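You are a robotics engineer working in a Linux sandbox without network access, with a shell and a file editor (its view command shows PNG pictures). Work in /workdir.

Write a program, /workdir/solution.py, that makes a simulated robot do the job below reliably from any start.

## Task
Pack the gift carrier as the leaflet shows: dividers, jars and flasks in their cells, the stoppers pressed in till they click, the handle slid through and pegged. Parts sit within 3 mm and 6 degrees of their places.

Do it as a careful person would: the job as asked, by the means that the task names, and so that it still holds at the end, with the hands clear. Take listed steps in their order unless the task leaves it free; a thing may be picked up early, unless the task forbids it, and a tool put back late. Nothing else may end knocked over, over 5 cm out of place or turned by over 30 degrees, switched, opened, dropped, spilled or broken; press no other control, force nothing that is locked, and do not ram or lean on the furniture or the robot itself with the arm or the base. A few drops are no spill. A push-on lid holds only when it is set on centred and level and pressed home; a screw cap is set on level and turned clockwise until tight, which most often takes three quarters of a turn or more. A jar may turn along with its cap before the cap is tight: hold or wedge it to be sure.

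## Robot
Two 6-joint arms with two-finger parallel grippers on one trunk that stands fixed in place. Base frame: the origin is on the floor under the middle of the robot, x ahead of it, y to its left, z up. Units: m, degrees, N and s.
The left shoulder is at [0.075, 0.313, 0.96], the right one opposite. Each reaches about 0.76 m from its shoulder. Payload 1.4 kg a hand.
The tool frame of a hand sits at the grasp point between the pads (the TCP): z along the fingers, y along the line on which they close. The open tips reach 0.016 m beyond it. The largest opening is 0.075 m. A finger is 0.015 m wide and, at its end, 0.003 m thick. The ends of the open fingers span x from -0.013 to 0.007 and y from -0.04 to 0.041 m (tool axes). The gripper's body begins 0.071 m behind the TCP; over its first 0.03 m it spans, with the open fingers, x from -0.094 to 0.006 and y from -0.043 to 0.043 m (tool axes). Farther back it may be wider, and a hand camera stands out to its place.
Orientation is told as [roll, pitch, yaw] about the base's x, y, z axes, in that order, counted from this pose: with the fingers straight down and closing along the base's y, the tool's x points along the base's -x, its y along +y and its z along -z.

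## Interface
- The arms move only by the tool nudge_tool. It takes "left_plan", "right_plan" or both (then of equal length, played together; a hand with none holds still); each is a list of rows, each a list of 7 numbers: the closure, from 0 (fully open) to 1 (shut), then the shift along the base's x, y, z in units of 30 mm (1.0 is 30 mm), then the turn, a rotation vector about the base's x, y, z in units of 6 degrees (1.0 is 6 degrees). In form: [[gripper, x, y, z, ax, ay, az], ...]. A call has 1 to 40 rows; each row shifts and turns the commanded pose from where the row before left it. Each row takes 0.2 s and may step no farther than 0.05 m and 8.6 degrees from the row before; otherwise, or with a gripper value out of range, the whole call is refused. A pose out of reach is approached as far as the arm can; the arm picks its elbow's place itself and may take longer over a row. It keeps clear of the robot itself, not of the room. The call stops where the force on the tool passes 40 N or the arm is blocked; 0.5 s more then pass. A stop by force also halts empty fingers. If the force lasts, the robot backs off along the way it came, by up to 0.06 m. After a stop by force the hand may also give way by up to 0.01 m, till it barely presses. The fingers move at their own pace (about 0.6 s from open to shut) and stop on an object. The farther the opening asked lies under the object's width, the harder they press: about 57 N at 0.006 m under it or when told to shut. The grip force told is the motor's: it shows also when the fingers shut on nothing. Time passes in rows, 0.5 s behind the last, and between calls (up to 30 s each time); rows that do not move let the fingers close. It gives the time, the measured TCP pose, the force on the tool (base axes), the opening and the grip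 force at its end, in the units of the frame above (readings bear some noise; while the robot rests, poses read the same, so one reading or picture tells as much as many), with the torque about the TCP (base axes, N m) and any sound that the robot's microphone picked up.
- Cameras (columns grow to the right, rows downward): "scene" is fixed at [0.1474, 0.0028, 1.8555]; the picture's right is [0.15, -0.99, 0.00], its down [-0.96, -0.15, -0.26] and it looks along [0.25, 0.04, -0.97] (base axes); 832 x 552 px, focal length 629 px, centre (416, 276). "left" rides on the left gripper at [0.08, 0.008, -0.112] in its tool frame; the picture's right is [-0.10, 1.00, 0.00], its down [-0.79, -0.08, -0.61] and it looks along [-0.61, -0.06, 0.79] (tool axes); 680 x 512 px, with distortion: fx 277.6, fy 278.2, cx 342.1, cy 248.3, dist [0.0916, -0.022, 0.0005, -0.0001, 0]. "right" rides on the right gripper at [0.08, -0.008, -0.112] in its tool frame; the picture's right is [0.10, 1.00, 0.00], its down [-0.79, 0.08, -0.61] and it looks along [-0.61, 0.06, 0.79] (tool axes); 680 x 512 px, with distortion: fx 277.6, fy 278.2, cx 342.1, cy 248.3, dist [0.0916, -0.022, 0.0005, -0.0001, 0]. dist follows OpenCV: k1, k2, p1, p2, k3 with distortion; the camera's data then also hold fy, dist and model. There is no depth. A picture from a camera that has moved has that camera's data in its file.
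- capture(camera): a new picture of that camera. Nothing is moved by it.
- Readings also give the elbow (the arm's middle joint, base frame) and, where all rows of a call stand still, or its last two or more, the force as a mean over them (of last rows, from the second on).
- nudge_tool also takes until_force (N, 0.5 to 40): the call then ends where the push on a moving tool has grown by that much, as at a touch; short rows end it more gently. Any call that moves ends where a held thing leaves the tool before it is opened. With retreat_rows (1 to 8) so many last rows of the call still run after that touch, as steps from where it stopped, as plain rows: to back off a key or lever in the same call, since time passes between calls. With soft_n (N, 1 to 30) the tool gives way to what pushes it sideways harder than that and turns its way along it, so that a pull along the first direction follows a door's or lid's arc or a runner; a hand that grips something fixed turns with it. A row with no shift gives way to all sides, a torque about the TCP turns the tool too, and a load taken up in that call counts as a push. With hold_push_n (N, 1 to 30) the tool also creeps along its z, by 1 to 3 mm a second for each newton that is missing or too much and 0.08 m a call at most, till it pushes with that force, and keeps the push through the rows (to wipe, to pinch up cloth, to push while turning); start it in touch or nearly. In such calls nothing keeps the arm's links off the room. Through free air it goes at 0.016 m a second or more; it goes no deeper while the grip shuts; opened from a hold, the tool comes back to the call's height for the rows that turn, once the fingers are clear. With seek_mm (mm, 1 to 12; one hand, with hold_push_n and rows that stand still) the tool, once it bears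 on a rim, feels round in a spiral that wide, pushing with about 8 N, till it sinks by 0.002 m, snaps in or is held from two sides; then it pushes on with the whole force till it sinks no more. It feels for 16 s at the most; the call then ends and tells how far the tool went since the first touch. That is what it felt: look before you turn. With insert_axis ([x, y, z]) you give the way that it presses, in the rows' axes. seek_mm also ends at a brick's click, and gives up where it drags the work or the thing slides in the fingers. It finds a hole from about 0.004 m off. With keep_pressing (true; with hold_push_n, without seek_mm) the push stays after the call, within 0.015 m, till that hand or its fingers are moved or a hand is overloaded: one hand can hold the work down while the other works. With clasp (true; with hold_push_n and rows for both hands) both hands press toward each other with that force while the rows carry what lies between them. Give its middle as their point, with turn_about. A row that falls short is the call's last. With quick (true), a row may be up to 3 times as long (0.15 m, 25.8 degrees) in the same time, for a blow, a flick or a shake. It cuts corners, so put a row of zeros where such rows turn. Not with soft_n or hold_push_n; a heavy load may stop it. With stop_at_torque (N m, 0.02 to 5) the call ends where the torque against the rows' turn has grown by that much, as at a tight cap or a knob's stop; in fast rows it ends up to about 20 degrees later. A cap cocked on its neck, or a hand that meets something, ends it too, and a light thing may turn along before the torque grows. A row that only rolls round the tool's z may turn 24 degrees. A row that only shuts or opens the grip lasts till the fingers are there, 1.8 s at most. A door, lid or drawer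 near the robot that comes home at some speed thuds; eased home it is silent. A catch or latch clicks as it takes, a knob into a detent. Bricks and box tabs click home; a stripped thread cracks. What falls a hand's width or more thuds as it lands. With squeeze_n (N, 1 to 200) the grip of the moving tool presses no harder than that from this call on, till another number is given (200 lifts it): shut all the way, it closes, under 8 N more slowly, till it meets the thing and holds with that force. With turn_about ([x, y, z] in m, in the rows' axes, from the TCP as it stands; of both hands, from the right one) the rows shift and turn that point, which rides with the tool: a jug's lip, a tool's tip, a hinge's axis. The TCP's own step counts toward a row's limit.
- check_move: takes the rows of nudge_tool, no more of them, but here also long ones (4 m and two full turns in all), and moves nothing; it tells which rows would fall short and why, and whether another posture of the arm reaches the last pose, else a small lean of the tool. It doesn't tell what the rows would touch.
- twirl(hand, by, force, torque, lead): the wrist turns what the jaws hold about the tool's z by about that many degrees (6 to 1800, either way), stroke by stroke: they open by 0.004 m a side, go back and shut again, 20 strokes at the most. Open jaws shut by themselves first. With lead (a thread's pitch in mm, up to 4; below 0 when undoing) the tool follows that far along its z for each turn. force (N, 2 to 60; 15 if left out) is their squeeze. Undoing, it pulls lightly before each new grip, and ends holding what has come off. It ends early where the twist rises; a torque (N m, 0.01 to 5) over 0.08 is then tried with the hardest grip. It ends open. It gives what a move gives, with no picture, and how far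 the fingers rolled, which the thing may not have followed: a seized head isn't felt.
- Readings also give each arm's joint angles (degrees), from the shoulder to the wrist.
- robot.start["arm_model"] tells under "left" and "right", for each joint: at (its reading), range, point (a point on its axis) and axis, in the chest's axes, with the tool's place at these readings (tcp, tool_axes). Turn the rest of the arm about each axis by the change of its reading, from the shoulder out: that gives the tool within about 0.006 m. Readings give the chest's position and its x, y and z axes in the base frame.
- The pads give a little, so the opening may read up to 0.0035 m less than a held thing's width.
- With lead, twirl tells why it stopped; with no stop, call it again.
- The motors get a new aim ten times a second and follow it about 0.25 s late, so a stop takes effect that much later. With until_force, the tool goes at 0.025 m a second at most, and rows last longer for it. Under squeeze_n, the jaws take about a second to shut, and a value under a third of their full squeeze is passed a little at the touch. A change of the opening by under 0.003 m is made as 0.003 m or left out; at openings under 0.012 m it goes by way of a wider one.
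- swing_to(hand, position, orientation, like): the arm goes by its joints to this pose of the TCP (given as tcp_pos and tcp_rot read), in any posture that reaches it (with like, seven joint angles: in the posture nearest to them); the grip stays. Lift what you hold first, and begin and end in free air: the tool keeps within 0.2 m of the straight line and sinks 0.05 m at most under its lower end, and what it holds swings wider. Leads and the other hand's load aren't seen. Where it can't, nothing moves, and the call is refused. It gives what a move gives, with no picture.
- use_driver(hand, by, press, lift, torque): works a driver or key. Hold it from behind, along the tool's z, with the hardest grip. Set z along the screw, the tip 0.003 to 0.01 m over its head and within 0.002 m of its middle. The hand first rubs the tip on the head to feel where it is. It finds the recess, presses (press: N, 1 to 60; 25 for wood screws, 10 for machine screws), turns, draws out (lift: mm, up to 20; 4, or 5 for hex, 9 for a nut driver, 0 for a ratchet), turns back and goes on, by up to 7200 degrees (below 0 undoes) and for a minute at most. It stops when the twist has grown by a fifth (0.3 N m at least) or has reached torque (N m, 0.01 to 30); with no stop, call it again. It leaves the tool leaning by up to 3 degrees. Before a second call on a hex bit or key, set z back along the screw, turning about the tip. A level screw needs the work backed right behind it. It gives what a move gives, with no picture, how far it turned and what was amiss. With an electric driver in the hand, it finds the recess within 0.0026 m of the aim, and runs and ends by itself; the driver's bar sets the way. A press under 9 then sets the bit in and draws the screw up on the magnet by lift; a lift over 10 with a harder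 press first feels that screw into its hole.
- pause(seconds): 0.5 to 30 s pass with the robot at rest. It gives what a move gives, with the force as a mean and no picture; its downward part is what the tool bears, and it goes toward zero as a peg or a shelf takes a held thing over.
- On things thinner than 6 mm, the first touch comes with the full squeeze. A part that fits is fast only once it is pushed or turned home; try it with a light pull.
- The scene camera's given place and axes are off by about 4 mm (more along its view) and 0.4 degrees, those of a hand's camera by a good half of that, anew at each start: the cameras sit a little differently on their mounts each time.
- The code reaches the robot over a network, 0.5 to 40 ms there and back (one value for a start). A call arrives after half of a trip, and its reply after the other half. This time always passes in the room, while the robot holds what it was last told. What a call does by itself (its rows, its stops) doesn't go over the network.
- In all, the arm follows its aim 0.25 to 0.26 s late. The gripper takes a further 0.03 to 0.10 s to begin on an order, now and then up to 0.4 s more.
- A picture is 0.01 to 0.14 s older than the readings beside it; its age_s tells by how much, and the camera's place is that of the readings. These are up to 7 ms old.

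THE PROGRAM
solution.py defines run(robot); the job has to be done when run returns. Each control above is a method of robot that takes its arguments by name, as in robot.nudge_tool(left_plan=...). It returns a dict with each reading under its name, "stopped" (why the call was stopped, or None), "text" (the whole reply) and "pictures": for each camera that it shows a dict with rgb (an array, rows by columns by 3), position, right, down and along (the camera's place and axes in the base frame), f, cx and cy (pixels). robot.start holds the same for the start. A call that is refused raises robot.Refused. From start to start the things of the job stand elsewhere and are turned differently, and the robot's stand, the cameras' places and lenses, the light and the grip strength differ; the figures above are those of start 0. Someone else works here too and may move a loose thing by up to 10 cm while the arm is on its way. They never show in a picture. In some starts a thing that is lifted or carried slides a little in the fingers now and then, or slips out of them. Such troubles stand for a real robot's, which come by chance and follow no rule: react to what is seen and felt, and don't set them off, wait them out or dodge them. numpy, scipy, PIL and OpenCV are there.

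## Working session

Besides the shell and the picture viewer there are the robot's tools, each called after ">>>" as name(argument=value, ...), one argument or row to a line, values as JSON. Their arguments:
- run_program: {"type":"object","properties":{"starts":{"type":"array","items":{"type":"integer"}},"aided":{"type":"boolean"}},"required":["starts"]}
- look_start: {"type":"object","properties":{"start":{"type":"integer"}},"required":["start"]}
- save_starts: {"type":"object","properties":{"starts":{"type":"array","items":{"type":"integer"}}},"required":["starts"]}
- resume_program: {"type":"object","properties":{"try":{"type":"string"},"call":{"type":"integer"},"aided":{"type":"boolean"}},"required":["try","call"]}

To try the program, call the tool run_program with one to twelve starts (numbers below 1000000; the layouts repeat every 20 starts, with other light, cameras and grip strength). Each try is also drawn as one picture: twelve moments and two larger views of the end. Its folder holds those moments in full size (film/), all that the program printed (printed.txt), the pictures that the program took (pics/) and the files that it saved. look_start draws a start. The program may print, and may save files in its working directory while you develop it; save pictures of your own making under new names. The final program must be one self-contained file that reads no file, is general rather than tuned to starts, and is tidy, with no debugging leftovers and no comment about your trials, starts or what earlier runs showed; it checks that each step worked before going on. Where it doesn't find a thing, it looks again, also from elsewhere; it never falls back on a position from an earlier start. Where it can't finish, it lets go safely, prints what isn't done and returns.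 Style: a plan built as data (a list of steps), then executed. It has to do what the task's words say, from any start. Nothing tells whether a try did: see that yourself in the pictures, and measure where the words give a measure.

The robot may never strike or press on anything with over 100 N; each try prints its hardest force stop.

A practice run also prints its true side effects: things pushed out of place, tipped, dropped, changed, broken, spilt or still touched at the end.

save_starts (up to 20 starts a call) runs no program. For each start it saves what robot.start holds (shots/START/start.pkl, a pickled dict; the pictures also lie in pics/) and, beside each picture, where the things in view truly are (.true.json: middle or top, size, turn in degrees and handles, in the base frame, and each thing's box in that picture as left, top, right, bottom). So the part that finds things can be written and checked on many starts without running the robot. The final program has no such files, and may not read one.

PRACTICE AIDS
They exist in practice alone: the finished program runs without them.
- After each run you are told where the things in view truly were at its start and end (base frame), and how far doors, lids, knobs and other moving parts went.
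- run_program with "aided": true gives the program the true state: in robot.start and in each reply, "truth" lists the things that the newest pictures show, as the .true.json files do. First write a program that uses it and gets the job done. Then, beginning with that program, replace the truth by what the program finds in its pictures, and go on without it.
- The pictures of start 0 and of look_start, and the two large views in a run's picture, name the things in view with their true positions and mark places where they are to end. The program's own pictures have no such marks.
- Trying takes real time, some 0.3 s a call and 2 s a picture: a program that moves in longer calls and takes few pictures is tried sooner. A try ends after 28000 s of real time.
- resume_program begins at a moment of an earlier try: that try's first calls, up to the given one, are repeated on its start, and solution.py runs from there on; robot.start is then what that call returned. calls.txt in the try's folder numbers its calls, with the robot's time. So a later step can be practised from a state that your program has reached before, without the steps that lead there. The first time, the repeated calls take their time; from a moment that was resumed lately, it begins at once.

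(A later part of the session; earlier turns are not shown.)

```bash
cd /workdir; ls -R runs/002_start0 | head -40; cut -c1-260 runs/002_start0/printed.txt | grep -v '^right_\|^chest' | head -120; head -5 runs/002_start0/calls.txt
```

```text
runs/002_start0:
calls.txt
film
film.png
pics
printed.txt
solution.py

runs/002_start0/film:
00_0s.png
01_2s.png
02_7s.png
03_7s.png
04_13s.png
05_19s.png
06_24s.png
07_30s.png
08_42s.png
09_42s.png
10_53s.png
11_53s.png

runs/002_start0/pics:
000_left.json
000_left.png
000_right.json
000_right.png
000_scene.json
000_scene.png
004_left.json
004_left.png
005_scene.json
005_scene.png
057_left.json
057_left.png
/workdir/runs/002_start0 ['.link', 'solution.py', 'printed.txt', 'pics'] 2
['Refused', 'start']
dict_keys(['stopped', 'text', 'time', 'left_tcp_pos', 'left_tcp_rot', 'left_ft_force', 'left_torque', 'left_opening', 'left_finger_force', 'left_joint angles', 'left_elbow', 'right_tcp_pos', 'right_tcp_rot', 'right_ft_force', 'right_torque', 'right_opening', '
[{'name': 'gift carrier', 'centre': [0.505, 0.102, 0.846], 'size': [0.208, 0.143, 0.172], 'yaw': -93.0, 'tilt': 0, 'foot_top_z': [0.76, 0.932]}]
nudge_tool real 0.36 t 0.8 [0.2324, 0.4923, 1.0002] [0.5, 0.0, 0.7] [1.3, -0.5, 0.1] 0.075 None []
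time: 0.8
left_tcp_pos: [0.2324, 0.4923, 1.0002]
left_tcp_rot: [0.5, 0.0, 0.7]
left_ft_force: [1.3, -0.5, 0.1]
left_mean force: [-0.08, -0.03, -0.48]
left_torque: [-0.01, 0.04, 0.0]
left_opening: 0.075
left_finger_force: 0.0
left_joint angles: [-41.5, 3.7, 0.0, 96.2, 79.8, 90.3, -40.8]
left_elbow: [0.088, 0.3241, 1.2229]
left joints allow a turn about the tool's z of: [70.0, -170.0]
nudge_tool real 0.31 t 1.5 [0.2324, 0.4923, 1.0002] [0.5, 0.0, 0.7] [0.1, 0.8, -0.9] 0.075 None []
nudge_tool real 0.33 t 2.2 [0.2324, 0.4923, 1.0002] [0.5, 0.0, 0.7] [0.6, 0.5, 0.1] 0.075 None []
capture real 0.87 t None None None None None None ['left']
taken ['stopped', 'text', 'taken', 'truth', 'pictures']
capture real 0.59 t None None None None None None ['scene']
check_move real 0.07 t None None None None None None []
every row is in reach ['stopped', 'text', 'every row is in reach', 'truth', 'pictures']
check_move real 0.13 t None None None None None None []
left hand would fall short: row 1 (row 1: joint 4 at its end (1 is at the shoulder); short by 0.609 m and 0.0 degrees; no clear posture reaches the last pose from here) ['stopped', 'text', 'left hand would fall short', 'truth', 'pictures']
nudge_tool real 0.69 t 3.7 [0.3827, 0.3402, 1.0023] [0.1, -1.1, -0.8] [-4.6, -0.7, -2.6] 0.075 None []
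pause real 0.57 t 5.2 [0.3808, 0.3388, 1.0028] [0.2, -0.5, 0.1] [-4.9, 0.2, -2.8] 0.075 None []
time: 5.2
left_tcp_pos: [0.3808, 0.3388, 1.0028]
left_tcp_rot: [0.2, -0.5, 0.1]
left_ft_force: [-4.9, 0.2, -2.8]
left_mean force: [-5.27, -0.39, -2.8]
left_torque: [0.0, -0.03, -0.07]
left_opening: 0.075
left_finger_force: 0.0
left_joint angles: [-6.0, 21.2, 0.0, 74.1, 84.2, 90.1, -5.9]
left_elbow: [0.1748, 0.312, 1.206]
nudge_tool real 0.31 t 5.9 [0.3808, 0.3388, 1.0028] [0.2, -0.5, 0.1] [-5.2, -0.6, -2.0] 0.075 None []
nudge_tool real 0.31 t 6.7 [0.3823, 0.3394, 1.0019] [0.2, -0.4, 0.2] [-5.2, -1.0, -3.4] 0.075 None []
nudge_tool real 0.29 t 7.4 [0.3843, 0.3397, 1.0011] [0.2, -0.4, 0.2] [-5.3, -1.0, -2.8] 0.075 None []
nudge_tool real 0.63 t 8.1 [0.3849, 0.3398, 1.0015] [0.2, -0.5, 0.2] [-4.8, -0.7, -1.1] 0.075 None []
nudge_tool real 0.34 t 8.8 [0.3861, 0.3407, 1.0011] [0.2, -0.4, 0.3] [-6.5, -1.2, -2.7] 0.075 None []
nudge_tool real 0.29 t 9.5 [0.3869, 0.3411, 1.0015] [0.2, -0.5, 0.3] [-4.7, -1.2, -2.5] 0.075 None []
nudge_tool real 0.26 t 10.2 [0.3888, 0.3411, 1.002] [0.2, -0.5, 0.3] [-5.6, -0.9, -2.7] 0.075 None []
nudge_tool real 0.27 t 10.9 [0.3886, 0.3411, 1.002] [0.2, -0.4, 0.3] [-2.0, -0.7, 0.5] 0.075 None []
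nudge_tool real 0.35 t 11.6 [0.387, 0.3419, 1.0008] [0.2, -0.1, 0.5] [3.2, -0.3, 1.5] 0.075 None []
nudge_tool real 0.26 t 12.3 [0.3872, 0.341, 1.0007] [0.1, -0.1, 0.3] [3.1, 0.9, 1.7] 0.075 None []
nudge_tool real 0.25 t 13.1 [0.3851, 0.3409, 0.9996] [0.1, 0.3, 0.4] [7.2, 0.0, 1.9] 0.075 None []
nudge_tool real 0.60 t 13.8 [0.384, 0.3409, 1.0005] [0.1, 0.3, 0.4] [6.4, 0.0, 1.9] 0.075 None []
nudge_tool real 0.32 t 14.5 [0.3819, 0.3411, 0.9994] [0.1, 0.5, 0.4] [6.6, 1.2, 1.2] 0.075 None []
nudge_tool real 0.38 t 15.2 [0.3818, 0.3416, 0.9992] [0.1, 0.5, 0.5] [6.1, 0.7, 2.3] 0.075 None []
nudge_tool real 0.31 t 15.9 [0.3816, 0.3424, 0.9985] [0.1, 0.5, 0.6] [5.4, 0.3, 1.7] 0.075 None []
nudge_tool real 0.34 t 16.6 [0.3817, 0.344, 0.9986] [0.1, 0.4, 0.9] [-1.5, -1.0, -2.2] 0.075 None []
nudge_tool real 0.30 t 17.3 [0.3817, 0.3445, 0.9993] [0.1, 0.4, 0.9] [0.1, -1.2, -1.6] 0.075 None []
nudge_tool real 0.37 t 18.0 [0.3816, 0.3461, 0.9993] [0.1, 0.3, 1.1] [0.7, -0.2, -1.5] 0.075 None []
nudge_tool real 0.35 t 18.7 [0.3821, 0.3474, 1.0001] [0.1, 0.2, 1.2] [-1.5, 0.2, -2.5] 0.075 None []
nudge_tool real 0.63 t 19.4 [0.383, 0.3465, 1.0006] [0.2, 0.0, 1.0] [-3.7, -0.3, -2.3] 0.075 None []
nudge_tool real 0.33 t 20.2 [0.3833, 0.3457, 1.0006] [0.2, 0.0, 0.9] [1.2, 0.9, 0.8] 0.075 None []
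nudge_tool real 0.30 t 20.9 [0.3832, 0.3457, 1.0006] [0.2, 0.0, 0.9] [0.0, 0.6, 0.8] 0.075 None []
nudge_tool real 0.31 t 21.6 [0.3834, 0.3442, 1.0006] [0.2, 0.0, 0.6] [0.9, -0.2, 0.0] 0.075 None []
nudge_tool real 0.29 t 22.3 [0.3834, 0.3434, 1.0005] [0.2, 0.0, 0.5] [1.0, 1.7, 0.5] 0.075 None []
nudge_tool real 0.29 t 23.0 [0.3823, 0.3415, 0.9988] [0.1, 0.4, 0.3] [4.4, 1.2, 2.3] 0.075 None []
nudge_tool real 0.29 t 23.7 [0.3822, 0.3419, 0.9988] [0.1, 0.4, 0.3] [0.6, 0.5, -0.6] 0.075 None []
nudge_tool real 0.32 t 24.4 [0.3825, 0.3416, 0.9996] [0.1, 0.2, 0.3] [-1.0, 0.5, -2.1] 0.075 None []
nudge_tool real 0.54 t 25.1 [0.3836, 0.342, 1.0008] [0.2, -0.1, 0.3] [-1.3, 0.3, -3.0] 0.075 None []
nudge_tool real 0.34 t 25.9 [0.3837, 0.3424, 1.0025] [0.2, -0.1, 0.4] [-0.8, -1.1, -1.8] 0.075 None []
nudge_tool real 0.34 t 26.6 [0.3833, 0.3417, 1.0031] [0.2, -0.1, 0.3] [-1.5, 0.7, -2.7] 0.075 None []
nudge_tool real 0.35 t 27.3 [0.3834, 0.3422, 1.0052] [0.2, -0.2, 0.4] [-2.0, 0.4, -2.1] 0.075 None []
nudge_tool real 0.34 t 28.0 [0.3834, 0.3417, 1.0051] [0.2, -0.2, 0.3] [3.2, 1.4, 2.2] 0.075 None []
nudge_tool real 0.32 t 28.7 [0.3823, 0.3418, 1.0038] [0.1, 0.1, 0.3] [3.5, 2.4, 1.7] 0.075 None []
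nudge_tool real 0.32 t 29.4 [0.3813, 0.3415, 1.0031] [0.1, 0.4, 0.3] [5.7, 0.6, 1.8] 0.075 None []
nudge_tool real 0.35 t 30.1 [0.3814, 0.3412, 1.0027] [0.1, 0.4, 0.3] [4.4, 1.3, 1.6] 0.075 None []
nudge_tool real 0.61 t 30.8 [0.3814, 0.3417, 1.0012] [0.1, 0.4, 0.3] [4.9, 1.0, 2.0] 0.075 None []
nudge_tool real 0.35 t 31.6 [0.3816, 0.3417, 0.9994] [0.1, 0.5, 0.3] [4.2, 0.5, 1.4] 0.075 None []
swing_to real 0.48 t 32.4 [0.4035, 0.2514, 1.0] [-0.1, -1.2, -1.4] [-5.6, 0.7, -1.5] 0.075 None []
time: 32.4
left_tcp_pos: [0.4035, 0.2514, 1.0]
left_tcp_rot: [-0.1, -1.2, -1.4]
left_ft_force: [-5.6, 0.7, -1.5]
left_torque: [0.03, -0.09, -0.05]
left_opening: 0.075
left_finger_force: 0.0
left_joint angles: [7.3, 26.5, 0.0, 67.0, 85.3, 90.1, 5.9]
left_elbow: [0.1969, 0.2819, 1.1959]
nudge_tool real 0.36 t 33.1 [0.4042, 0.2499, 0.9997] [-0.1, -1.2, -0.8] [-5.8, 0.4, -2.6] 0.075 None []
nudge_tool real 3.29 t 41.6 [0.4045, 0.2499, 0.9997] [-0.1, -1.2, -0.7] [-3.8, 1.8, -2.7] 0.075 None []
nudge_tool real 0.82 t 42.8 [0.404, 0.2502, 0.9994] [-0.1, -1.1, -0.3] [-4.0, -0.2, -2.9] 0.0 None []
capture real 0.70 t None None None None None None ['left']
pause real 3.75 t 53.3 [0.4044, 0.2502, 0.9996] [-0.2, -1.2, -0.3] [-1.1, 0.4, -1.8] 0.0 None []
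1 0.8 s nudge_tool
2 1.5 s nudge_tool
3 2.2 s nudge_tool
4 2.2 s capture
5 2.2 s capture
```

View /workdir/runs/002_start0/film.png

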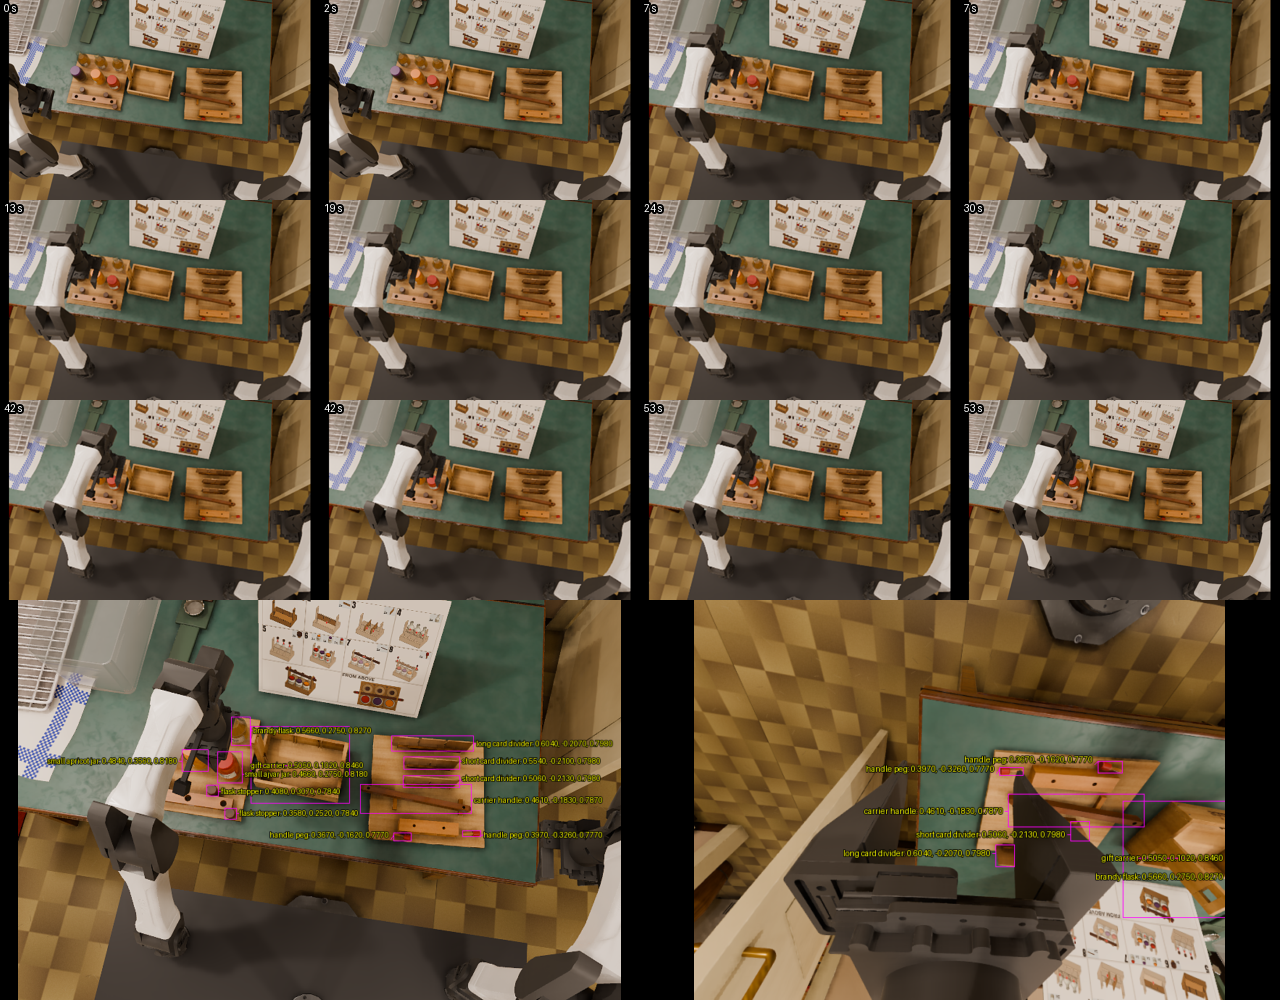

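```bash
cd /workdir; cat > lib.py <<'E'
import numpy as np, pickle, time
from scipy.spatial.transform import Rotation as Rot
R0=np.diag([-1.,1,-1])
def rpy(r,p,y): return Rot.from_euler('xyz',[r,p,y],degrees=True).as_matrix()@R0
def to_rpy(R): return Rot.from_matrix(R@R0).as_euler('xyz',degrees=True)
class Bot:
    def __init__(s,robot):
        s.r=robot; s.last=robot.start; s.log=[]
        s.cmd={h:[np.array(robot.start[h+'_tcp_pos']),rpy(*robot.start[h+'_tcp_rot'])] for h in('left','right')}
        s.g={'left':0,'right':0}
    def move(s,h,p=None,R=None,g=None,step=0.04,astep=8,still=0,**k):
        p0,Rc=s.cmd[h]
        p=p0 if p is None else np.array(p,float); R=Rc if R is None else R
        if g is not None: s.g[h]=g
        rv=Rot.from_matrix(R@Rc.T).as_rotvec(degrees=True)
        n=int(max(1,np.ceil(np.linalg.norm(p-p0)/step),np.ceil(np.linalg.norm(rv)/astep)))
        rows=[[s.g[h],*((p-p0)/n/0.03),*(rv/n/6)]]*n+[[s.g[h],0,0,0,0,0,0]]*still
        for i in range(0,len(rows),40):
            s.last=s.r.nudge_tool(**{h+'_plan':[[float(v) for v in r] for r in rows[i:i+40]]},**k)
        s.cmd[h]=[p,R]
        extra=[l for l in s.last['text'].split('\n') if not l.startswith(('time','left_','right_','chest','left joints','right joints'))]
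        print(h,'cmd',np.round(p,4),np.round(to_rpy(R),1),'got',s.last[h+'_tcp_pos'],s.last[h+'_tcp_rot'],s.last[h+'_ft_force'],s.last[h+'_opening'],s.last[h+'_finger_force'],s.last['stopped'],extra)
        return s.last
    def snap(s,cam,tag=''):
        r=s.r.capture(camera=cam); p=r['pictures'][cam]
        s.log.append(dict(cam=cam,tag=tag,pic=p,read={k:v for k,v in s.last.items() if k not in('pictures','text')},truth=r.get('truth')))
        return p
    def save(s):
        pickle.dump(dict(start=s.r.start,log=s.log),open('log.pkl','wb'))
E
cat > solution.py <<'E'
import sys; sys.path.insert(0,'/workdir')
from lib import *
def run(robot):
    b=Bot(robot)
    rng=np.random.default_rng(1)
    b.snap('scene')
    T=robot.start['truth']
    for h,sg in(('right',-1),('left',1)):
        if h=='right': b.move('left',[0.23,0.49,1.03],rpy(0,0,0))
        b.move(h,[0.35,0.25*sg,1.03],rpy(0,0,0),still=2)
        for i in range(36):
            p=[rng.uniform(0.33,0.52),sg*rng.uniform(-0.12,0.40),rng.uniform(0.99,1.08)]
            az=np.degrees(np.arctan2(p[1]-0.3*sg,p[0]-0.06))
            yaw=az+rng.uniform(-80,80)
            R=Rot.from_euler('z',yaw,degrees=True).as_matrix()@rpy(rng.uniform(-15,15),rng.uniform(-20,25),0)
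            b.move(h,p,R,still=2,g=0 if i%2 else 0); b.snap(h)
        b.move(h,[0.25,0.47*sg,1.03],rpy(0,0,0),still=2)
    b.snap('scene')
    b.save()
E
```

```text
(no output)
```

>>> run_program(
  starts=[0,16],
  aided=true,
)

```text
start 0: the program ran to its end; ended at 193 s after 151 calls; force stops 0; side effects: none; picture: runs/003_start0/film.png
truly, at the start (base frame, m): gift carrier middle [0.505, 0.102, 0.846], turned -93.0 degrees; long card divider middle [0.604, -0.207, 0.798], turned -86.0 degrees; carrier handle middle [0.461, -0.183, 0.787], turned -93.0 degrees; small ajvar jar middle [0.466, 0.275, 0.818], turned -90.0 degrees; brandy flask middle [0.566, 0.451, 0.827], turned -90.0 degrees; small plum butter jar middle [0.485, 0.453, 0.818], turned 119.0 degrees; brandy flask middle [0.566, 0.363, 0.827], turned -90.0 degrees; small apricot jar middle [0.484, 0.356, 0.818], turned -145.0 degrees; brandy flask middle [0.566, 0.275, 0.827], turned -90.0 degrees; short card divider middle [0.554, -0.21, 0.798], turned -86.0 degrees; handle peg middle [0.367, -0.162, 0.777], turned -9.0 degrees; short card divider middle [0.506, -0.213, 0.798], turned -86.0 degrees; handle peg middle [0.397, -0.326, 0.777], turned 11.0 degrees; flask stopper middle [0.417, 0.427, 0.783], turned 91.0 degrees; flask stopper middle [0.408, 0.307, 0.784], turned 47.0 degrees; flask stopper middle [0.358, 0.252, 0.784], turned 91.0 degrees
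truly, at the end (base frame, m): gift carrier middle [0.505, 0.102, 0.846], turned -93.0 degrees; long card divider middle [0.604, -0.207, 0.798], turned -86.0 degrees; carrier handle middle [0.461, -0.183, 0.787], turned -93.0 degrees; small ajvar jar middle [0.466, 0.275, 0.818], turned -90.0 degrees; brandy flask middle [0.566, 0.451, 0.827], turned -90.0 degrees; small plum butter jar middle [0.485, 0.453, 0.818], turned 119.0 degrees; brandy flask middle [0.566, 0.363, 0.827], turned -90.0 degrees; small apricot jar middle [0.484, 0.356, 0.818], turned -145.0 degrees; brandy flask middle [0.566, 0.275, 0.827], turned -90.0 degrees; short card divider middle [0.554, -0.21, 0.798], turned -86.0 degrees; handle peg middle [0.367, -0.162, 0.777], turned -9.0 degrees; short card divider middle [0.506, -0.213, 0.798], turned -86.0 degrees; handle peg middle [0.397, -0.326, 0.777], turned 11.0 degrees; flask stopper middle [0.417, 0.427, 0.783], turned 91.0 degrees; flask stopper middle [0.408, 0.307, 0.784], turned 47.0 degrees; flask stopper middle [0.358, 0.252, 0.784], turned 91.0 degrees
3.3] 0.075 0.1 None []
left cmd [0.3674 0.0066 1.0345] [ -0.6   4.4 -40.1] got [0.3364, 0.2758, 0.9961] [-11.0, -25.0, 38.8] [2.9, -1.6, 1.4] 0.075 0.0 None []
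left cmd [0.3705 0.2849 1.015 ] [ 0.5 -6.3 63.2] got [0.3401, 0.555, 0.9782] [-22.7, -27.7, 146.2] [-3.8, -2.1, -2.1] 0.075 0.0 None []
left cmd [0.3631 0.1323 1.0239] [ -0.  -18.3  -9.3] got [0.3309, 0.402, 0.9841] [-36.0, -27.6, 81.2] [-1.3, -0.3, -1.1] 0.075 0.1 None []
left cmd [ 0.4883 -0.0931  1.0645] [12.7  9.9  7.5] got [0.4443, 0.2067, 1.021] [-9.8, -34.0, 79.9] [-3.8, 2.2, -1.9] 0.075 0.1 None ['left hand out of reach, approached as far as the arm can: row 6 (row 6: joint 4 at its end (1 is at the shoulder); short by 0.007 m and 1.0 degrees)']
left cmd [0.3605 0.1098 1.0295] [ -3.6  10.4 -11.2] got [0.3061, 0.4147, 0.9851] [-11.4, -19.5, 66.7] [2.3, 1.1, 3.1] 0.075 0.0 None []
left cmd [0.3687 0.0637 1.0389] [-11.3  23.5 -49. ] got [0.3182, 0.371, 0.9938] [-0.5, -9.7, 28.3] [0.8, 0.2, 0.8] 0.075 0.1 None []
left cmd [0.4613 0.3132 1.0222] [ 9.4 24.1 73.1] got [0.3888, 0.5463, 0.9806] [5.6, -21.0, 102.6] [-7.0, -3.2, -4.6] 0.075 0.1 None ['left hand out of reach, approached as far as the arm can: row 11 (row 11: joint 4 at its end (1 is at the shoulder); short by 0.014 m and 6.0 degrees)']
left cmd [0.3675 0.1281 1.0247] [ -7.5 -15.5 -11. ] got [0.2838, 0.3542, 0.9809] [-36.5, -38.5, 44.1] [1.3, 0.8, 2.1] 0.075 0.0 None []
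left cmd [0.4206 0.2125 1.0246] [-2.8 -6.5 64.4] got [0.3416, 0.4393, 0.9822] [-24.2, -37.2, 111.2] [-1.7, 1.3, -1.3] 0.075 0.0 None []
left cmd [0.4846 0.1227 1.0146] [ 13.4  23.3 -56.8] got [0.403, 0.3503, 0.9766] [12.2, -23.3, -29.5] [-1.9, 0.4, 0.0] 0.075 0.0 None []
left cmd [0.4528 0.025  1.054 ] [ -5.3   4.4 -80.3] got [0.3714, 0.2564, 1.0129] [-15.9, -27.7, -36.5] [-4.6, 0.0, -2.0] 0.075 0.0 None []
left cmd [0.4062 0.0625 1.0777] [  3.4 -18.3 -87.2] got [0.3247, 0.293, 1.0364] [-30.4, -48.8, -33.6] [-1.5, -2.2, -0.4] 0.075 0.0 None []
left cmd [ 0.3474 -0.0108  1.0793] [ 11.  -17.8 -11. ] got [0.2665, 0.2166, 1.0377] [-23.1, -54.8, 38.4] [0.2, 0.6, -2.0] 0.075 0.0 None []
left cmd [0.4595 0.1088 1.0275] [-5.8  3.1  7.7] got [0.38, 0.3381, 0.9874] [-18.5, -28.9, 52.8] [-3.8, -0.2, -1.3] 0.075 0.0 None []
left cmd [0.3795 0.0835 1.038 ] [ -6.7  -1.1 -88.9] got [0.3012, 0.3129, 0.9978] [-21.8, -30.3, -42.2] [-2.8, -0.3, -3.1] 0.075 0.0 None []
left cmd [0.25 0.47 1.03] [0. 0. 0.] got [0.1728, 0.6974, 0.9888] [-16.2, -34.9, 42.5] [-0.3, -5.8, -2.2] 0.075 0.0 None []

start 16: the program ran to its end; ended at 194 s after 151 calls; force stops 0; side effects: none; picture: runs/003_start16/film.png
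truly, at the start (base frame, m): gift carrier middle [0.437, 0.033, 0.846], turned -102.0 degrees; long card divider middle [0.547, -0.256, 0.798], turned -94.0 degrees; carrier handle middle [0.397, -0.246, 0.787], turned -94.0 degrees; small ajvar jar middle [0.418, 0.282, 0.818], turned -90.0 degrees; brandy flask middle [0.518, 0.458, 0.827], turned -90.0 degrees; small plum butter jar middle [0.437, 0.49, 0.818], turned -55.0 degrees; brandy flask middle [0.518, 0.37, 0.827], turned -90.0 degrees; small apricot jar middle [0.399, 0.379, 0.818], turned -177.0 degrees; brandy flask middle [0.518, 0.282, 0.827], turned -90.0 degrees; short card divider middle [0.497, -0.253, 0.798], turned -94.0 degrees; handle peg middle [0.358, -0.338, 0.777], turned -35.0 degrees; short card divider middle [0.449, -0.25, 0.798], turned -94.0 degrees; handle peg middle [0.419, -0.331, 0.777], turned -2.0 degrees; flask stopper middle [0.299, 0.451, 0.783], turned 55.0 degrees; flask stopper middle [0.333, 0.37, 0.784], turned -90.0 degrees; flask stopper middle [0.333, 0.282, 0.784], turned -90.0 degrees
truly, at the end (base frame, m): gift carrier middle [0.437, 0.033, 0.846], turned -102.0 degrees; long card divider middle [0.547, -0.256, 0.798], turned -94.0 degrees; carrier handle middle [0.397, -0.246, 0.787], turned -94.0 degrees; small ajvar jar middle [0.418, 0.282, 0.818], turned -90.0 degrees; brandy flask middle [0.518, 0.458, 0.827], turned -90.0 degrees; small plum butter jar middle [0.437, 0.49, 0.818], turned -55.0 degrees; brandy flask middle [0.518, 0.37, 0.827], turned -90.0 degrees; small apricot jar middle [0.399, 0.379, 0.818], turned -177.0 degrees; brandy flask middle [0.518, 0.282, 0.827], turned -90.0 degrees; short card divider middle [0.497, -0.253,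 0.798], turned -94.0 degrees; handle peg middle [0.358, -0.338, 0.777], turned -35.0 degrees; short card divider middle [0.449, -0.25, 0.798], turned -94.0 degrees; handle peg middle [0.419, -0.331, 0.777], turned -2.0 degrees; flask stopper middle [0.299, 0.451, 0.783], turned 55.0 degrees; flask stopper middle [0.333, 0.37, 0.784], turned -90.0 degrees; flask stopper middle [0.333, 0.282, 0.784], turned -90.0 degrees
cmd [0.3705 0.2849 1.015 ] [ 0.5 -6.3 63.2] got [0.3228, 0.5659, 0.977] [-18.5, -28.5, 139.9] [-3.6, -1.6, -0.2] 0.0751 0.1 None []
left cmd [0.3631 0.1323 1.0239] [ -0.  -18.3  -9.3] got [0.3118, 0.4149, 0.9839] [-31.6, -30.1, 75.3] [1.1, 1.6, 2.0] 0.0751 0.1 None []
left cmd [ 0.4883 -0.0931  1.0645] [12.7  9.9  7.5] got [0.4252, 0.2203, 1.0201] [-4.2, -33.6, 72.9] [-3.6, 1.2, -2.3] 0.0751 0.0 None ['left hand out of reach, approached as far as the arm can: row 6 (row 6: joint 4 at its end (1 is at the shoulder); short by 0.005 m and 1.0 degrees)']
left cmd [0.3605 0.1098 1.0295] [ -3.6  10.4 -11.2] got [0.2878, 0.4281, 0.9819] [-7.7, -19.4, 60.6] [0.9, 2.0, 1.9] 0.0751 0.0 None []
left cmd [0.3687 0.0637 1.0389] [-11.3  23.5 -49. ] got [0.2983, 0.3803, 0.9939] [1.8, -8.7, 22.4] [-3.2, -1.0, -3.3] 0.0751 0.0 None []
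left cmd [0.4613 0.3132 1.0222] [ 9.4 24.1 73.1] got [0.3595, 0.5483, 0.9823] [11.8, -17.7, 94.3] [-5.9, -3.2, -2.4] 0.0751 0.1 None ['left hand out of reach, approached as far as the arm can: row 11 (row 11: joint 4 at its end (1 is at the shoulder); short by 0.018 m and 8.0 degrees)']
left cmd [0.3675 0.1281 1.0247] [ -7.5 -15.5 -11. ] got [0.2657, 0.3641, 0.9844] [-29.2, -42.4, 35.3] [1.1, 0.5, 2.4] 0.0751 0.1 None []
left cmd [0.4206 0.2125 1.0246] [-2.8 -6.5 64.4] got [0.3202, 0.4469, 0.9847] [-17.2, -38.6, 102.0] [-4.5, 0.4, -2.5] 0.0751 0.0 None []
left cmd [0.4846 0.1227 1.0146] [ 13.4  23.3 -56.8] got [0.3835, 0.3591, 0.9745] [16.2, -20.3, -37.1] [-2.8, -0.1, -1.3] 0.0751 0.0 None []
left cmd [0.4528 0.025  1.054 ] [ -5.3   4.4 -80.3] got [0.352, 0.2627, 1.0144] [-10.9, -28.1, -45.0] [-3.9, 0.5, -3.2] 0.0751 0.1 None []
left cmd [0.4062 0.0625 1.0777] [  3.4 -18.3 -87.2] got [0.3082, 0.3016, 1.0329] [-19.6, -48.9, -44.4] [-0.7, -1.0, 0.3] 0.0751 0.1 None ['left hand out of reach, approached as far as the arm can: row 4 (row 4: joint 4 at its end (1 is at the shoulder); short by 0.004 m and 1.0 degrees)']
left cmd [ 0.3474 -0.0108  1.0793] [ 11.  -17.8 -11. ] got [0.248, 0.22, 1.0373] [-10.6, -54.6, 25.3] [0.5, 0.8, -2.9] 0.0751 0.2 None []
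left cmd [0.4595 0.1088 1.0275] [-5.8  3.1  7.7] got [0.3602, 0.3426, 0.9828] [-12.0, -28.4, 44.0] [-3.1, -0.2, -2.6] 0.0751 0.1 None []
left cmd [0.3795 0.0835 1.038 ] [ -6.7  -1.1 -88.9] got [0.2804, 0.3192, 0.9954] [-15.7, -30.7, -50.8] [-2.0, -1.1, -1.9] 0.0751 0.1 None []
left cmd [0.25 0.47 1.03] [0. 0. 0.] got [0.1511, 0.7046, 0.9878] [-9.3, -34.2, 33.5] [0.4, -5.9, -1.4] 0.0751 0.1 None []
```

```bash
cd /workdir; ls runs; ls -la --time-style=full-iso runs/003*/pics | sed -n '4p;$p'; ls -la --time-style=full-iso runs/004*/pics | sed -n '4p;$p'; cut -c1-200 runs/003*/printed.txt | head -40
```

```text
002_start0
003_start0
003_start16
drwxr-xr-x 4 agent agent   4096 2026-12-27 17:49:19.136638541 +0000 ..
-rw-r--r-- 1 agent agent 736125 1970-01-01 00:00:00.000000000 +0000 177_scene.png
left cmd [0.23 0.49 1.03] [0. 0. 0.] got [0.2333, 0.4941, 1.0291] [1.1, -0.9, 0.8] [-2.4, -1.9, -1.9] 0.075 0.0 None []
right cmd [ 0.35 -0.25  1.03] [0. 0. 0.] got [0.3468, -0.2594, 1.0273] [0.2, -0.9, 0.6] [-4.5, -1.3, -3.1] 0.075 0.0 None ['right hand out of reach, approached as far as the arm can: row 5 (row 5: joi
right cmd [ 0.4272 -0.3742  1.003 ] [-5.6 -1.  60.4] got [0.4222, -0.3827, 0.9997] [-5.6, -1.1, 60.0] [1.7, 1.2, 2.0] 0.075 0.1 None []
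right cmd [ 0.4873 -0.0928  1.0395] [  7.6   4.2 -49.7] got [0.4413, -0.3134, 1.0087] [-2.6, -3.2, 33.7] [-6.4, -0.6, -3.7] 0.075 0.0 None ['right hand out of reach, approached as far as the arm can: 
right cmd [ 0.3926 -0.29    1.0173] [-11.   -1.9  -5.7] got [0.3425, -0.5063, 0.9821] [-10.1, 14.1, 75.4] [3.0, -0.6, 1.1] 0.075 0.0 None []
right cmd [ 0.3687 -0.0164  1.0575] [-0.4 24.1  7.4] got [0.332, -0.3401, 1.0075] [6.0, 11.2, 87.2] [-4.5, -0.3, -2.3] 0.075 0.1 None ['right hand out of reach, approached as far as the arm can: row 5
right cmd [ 0.5127 -0.2569  1.0387] [-10.2  23.6 -30.3] got [0.364, -0.3979, 1.0013] [6.2, 12.8, 77.4] [-3.3, 1.0, -1.4] 0.075 0.0 None ['right hand out of reach, approached as far as the arm can: row
right cmd [0.4281 0.0597 1.0461] [ 3.4 21.3 88.6] got [0.3037, -0.1754, 1.01] [5.4, 4.0, 156.0] [0.7, 0.8, -0.2] 0.075 0.1 None ['right hand out of reach, approached as far as the arm can: row 11 (row
right cmd [ 0.3375 -0.1549  1.0313] [  4.2  18.4 -42.4] got [0.21, -0.3885, 0.9951] [2.5, 2.3, 26.1] [0.2, -1.4, 1.0] 0.075 0.0 None []
right cmd [ 0.4427 -0.0153  1.0656] [ 0.3 13.9 38.2] got [0.3177, -0.2489, 1.0275] [-2.9, 3.2, 106.5] [-1.1, -0.6, -0.1] 0.075 0.1 None []
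right cmd [ 0.3581 -0.3062  1.0515] [-9.3 16.1 44.7] got [0.2773, -0.3791, 1.0227] [-3.5, 7.4, 109.2] [2.3, 0.1, 3.2] 0.075 0.1 None ['right hand out of reach, approached as far as the arm can: row 4 
right cmd [0.3664 0.0776 1.067 ] [ 11.3   1.2 108.8] got [0.2872, -0.1006, 1.0314] [-4.7, -9.9, 154.0] [-2.7, -1.3, -1.8] 0.075 0.0 None ['right hand out of reach, approached as far as the arm can: ro
right cmd [0.3821 0.1163 1.0481] [10.1 -7.3 87.5] got [0.299, -0.0627, 1.0118] [-11.4, -14.9, 135.1] [-1.6, -2.6, -2.2] 0.075 0.0 None []
right cmd [ 0.3709 -0.2125  1.0625] [-10.5   1.7  89.9] got [0.3, -0.2342, 1.0206] [-16.4, -4.4, 134.8] [1.7, 1.9, 2.2] 0.075 0.1 None ['right hand out of reach, approached as far as the arm can: row 
right cmd [ 0.5    -0.0998  1.0431] [  5.2  21.4 -51.6] got [0.4256, -0.1209, 0.9994] [8.7, -1.6, -8.9] [-3.8, -0.8, -1.6] 0.075 0.0 None []
right cmd [ 0.4871 -0.3405  1.0494] [  8.1 -10.5 -46.1] got [0.4109, -0.3613, 1.0041] [-11.1, -25.4, -0.3] [4.8, 0.4, 2.3] 0.075 0.0 None []
right cmd [0.4879 0.0874 1.0643] [ -3.7  -5.7 -11.5] got [0.4142, -0.0265, 1.0171] [-15.3, -18.2, 28.0] [-5.9, -5.4, -3.7] 0.075 0.0 None ['right hand out of reach, approached as far as the arm can: r
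right cmd [0.4614 0.0271 1.0257] [ -7.1  -1.  -39.9] got [0.3855, -0.0936, 0.9766] [-16.5, -11.4, -0.1] [3.8, 3.3, 1.5] 0.075 0.0 None []
right cmd [ 0.3501 -0.2092  1.0242] [ 4.6 -0.6 53.4] got [0.2761, -0.3295, 0.976] [-6.4, -18.0, 89.4] [1.6, -0.1, 0.4] 0.075 0.0 None []
right cmd [ 0.4948 -0.2087  1.0629] [  1.3 -11.2 -13.5] got [0.4159, -0.3263, 1.0148] [-15.6, -24.3, 27.0] [-4.5, -0.2, -2.3] 0.075 0.1 None []
right cmd [ 0.5193 -0.0065  1.0131] [ -7.3  14.3 -35.7] got [0.443, -0.1572, 0.9727] [-7.1, -4.4, 6.6] [-7.5, -4.7, -2.3] 0.075 0.0 None ['right hand out of reach, approached as far as the arm can: ro
right cmd [0.4626 0.0531 1.0239] [ 4.9  0.5 28.6] got [0.3819, -0.0977, 0.9812] [-6.7, -21.5, 67.9] [5.0, 2.0, 1.5] 0.075 0.0 None []
right cmd [ 0.4414 -0.3166  1.0554] [ -1.5  -3.5 -24.1] got [0.3616, -0.4638, 1.0136] [-14.5, -20.7, 18.1] [-3.3, 2.0, -2.2] 0.075 0.1 None []
right cmd [0.3508 0.0143 1.0155] [-5.6  6.  17.5] got [0.269, -0.1335, 0.9727] [-11.2, -11.4, 60.0] [-2.3, -3.1, -2.1] 0.075 0.0 None []
right cmd [ 0.5146 -0.2828  1.0612] [ 2.9 21.3 43.6] got [0.4071, -0.3753, 1.0113] [0.5, -5.0, 76.1] [-5.1, 1.2, -2.9] 0.075 0.1 None ['right hand out of reach, approached as far as the arm can: row 8
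right cmd [ 0.461  -0.1402  0.9969] [ -8.6 -14.   19.9] got [0.3492, -0.2317, 0.9469] [-30.1, -25.8, 63.6] [3.1, 0.9, 2.0] 0.075 0.1 None []
right cmd [ 0.4262 -0.2882  1.0166] [  0.8 -13.3  44.8] got [0.315, -0.3817, 0.9684] [-22.5, -31.5, 85.4] [-2.6, 1.9, -2.3] 0.075 0.0 None []
right cmd [ 0.5133 -0.0889  1.0166] [-11.3  13.   80.5] got [0.4052, -0.1802, 0.9673] [-15.1, -4.6, 119.5] [-4.0, -0.4, -3.0] 0.075 0.1 None []
right cmd [ 0.3657 -0.0841  1.0109] [-3.3 23.9 89.8] got [0.2577, -0.1757, 0.9582] [-2.1, -0.3, 126.0] [2.8, 1.9, 1.2] 0.075 0.0 None []
right cmd [ 0.4488 -0.2407  1.0369] [ -3.1  22.3 -21.9] got [0.3399, -0.3331, 0.9868] [-2.4, -1.7, 14.7] [-1.5, -0.3, -0.1] 0.075 0.0 None []
right cmd [ 0.3682 -0.3939  1.0582] [  4.2  -2.9 -39.4] got [0.2548, -0.4849, 1.0092] [-11.6, -25.1, -3.5] [-0.2, 1.2, -0.3] 0.075 0.2 None []
right cmd [ 0.4025 -0.142   0.9915] [14.1 -7.2 23.7] got [0.2902, -0.2361, 0.9435] [-4.6, -34.5, 56.9] [0.0, 0.1, 1.0] 0.075 0.2 None []
right cmd [ 0.4722 -0.1103  1.0088] [-14.5  -6.3  89.5] got [0.3623, -0.2036, 0.9584] [-29.7, -16.3, 130.8] [-3.0, 0.0, -2.4] 0.075 0.1 None []
right cmd [ 0.5198 -0.0163  1.0664] [ 9.2  8.4 48.6] got [0.4098, -0.1059, 1.0176] [-0.7, -20.0, 81.4] [-5.2, -3.2, -2.5] 0.075 0.1 None []
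right cmd [ 0.3989 -0.2756  0.9924] [-3.8  1.5 -4.4] got [0.2857, -0.3674, 0.9402] [-15.1, -17.4, 33.3] [-1.4, -0.3, -0.9] 0.075 0.1 None []
right cmd [0.3542 0.0043 1.0406] [ 8.7  7.2 28. ] got [0.2449, -0.0873, 0.9902] [-2.0, -20.4, 61.0] [-2.4, -2.0, -2.7] 0.075 0.0 None []
right cmd [ 0.4936 -0.2608  1.0442] [  8.5  -8.7 -28.8] got [0.379, -0.3511, 0.9914] [-11.8, -32.2, 9.0] [-3.5, -0.2, -1.9] 0.075 0.1 None []
right cmd [ 0.3443 -0.3807  1.0386] [ 0.9  7.5 28. ] got [0.232, -0.4732, 0.9886] [-8.4, -15.8, 63.0] [-2.0, 2.4, -1.9] 0.075 0.0 None []
right cmd [ 0.25 -0.47  1.03] [0. 0. 0.] got [0.1354, -0.5632, 0.9771] [-12.8, -20.7, 36.7] [-0.3, 3.4, -1.4] 0.075 0.1 None []
left cmd [0.35 0.25 1.03] [0. 0. 0.] got [0.3554, 0.249, 1.0251] [-0.6, -1.7, -0.4] [-5.4, 0.8, -3.4] 0.075 0.1 None []ls: cannot access 'runs/004*/pics': No such file or directory
```

```bash
cd /workdir; cat > mont.py <<'E'
import cv2, numpy as np
def mont(ims,cols,path,scale=1.0,labels=None):
    ims=[cv2.resize(i,None,fx=scale,fy=scale,interpolation=cv2.INTER_AREA if scale<1 else cv2.INTER_CUBIC) if scale!=1 else i.copy() for i in ims]
    h=max(i.shape[0] for i in ims); w=max(i.shape[1] for i in ims)
    rows=(len(ims)+cols-1)//cols
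    out=np.zeros((rows*h,cols*w,3),np.uint8)
    for k,i in enumerate(ims):
        i=np.ascontiguousarray(i)
        cv2.putText(i,str(labels[k] if labels else k),(3,15),0,0.5,(255,255,0),1)
        out[k//cols*h:k//cols*h+i.shape[0],k%cols*w:k%cols*w+i.shape[1]]=i
    cv2.imwrite(path,out[...,::-1])
E
python3 - <<'E'
import pickle
from mont import *
L=pickle.load(open('runs/003_start16/log.pkl','rb'))['log']
mont([l['pic']['rgb'][::-1,::-1] for l in L[1:73:3]],6,'v/a.png',0.45,list(range(1,73,3)))
E
grep -h "out of reach" runs/003*/printed.txt | sed 's/.*row [0-9]*: //' | cut -c1-40 | sort | uniq -c | sort -rn | head -5
```

```text
     35 joint 4 at its end (1 is at the shoulder
      6 joint 6 at its end (1 is at the shoulder
      1 joint 4, 6 at its end (1 is at the shoul
```

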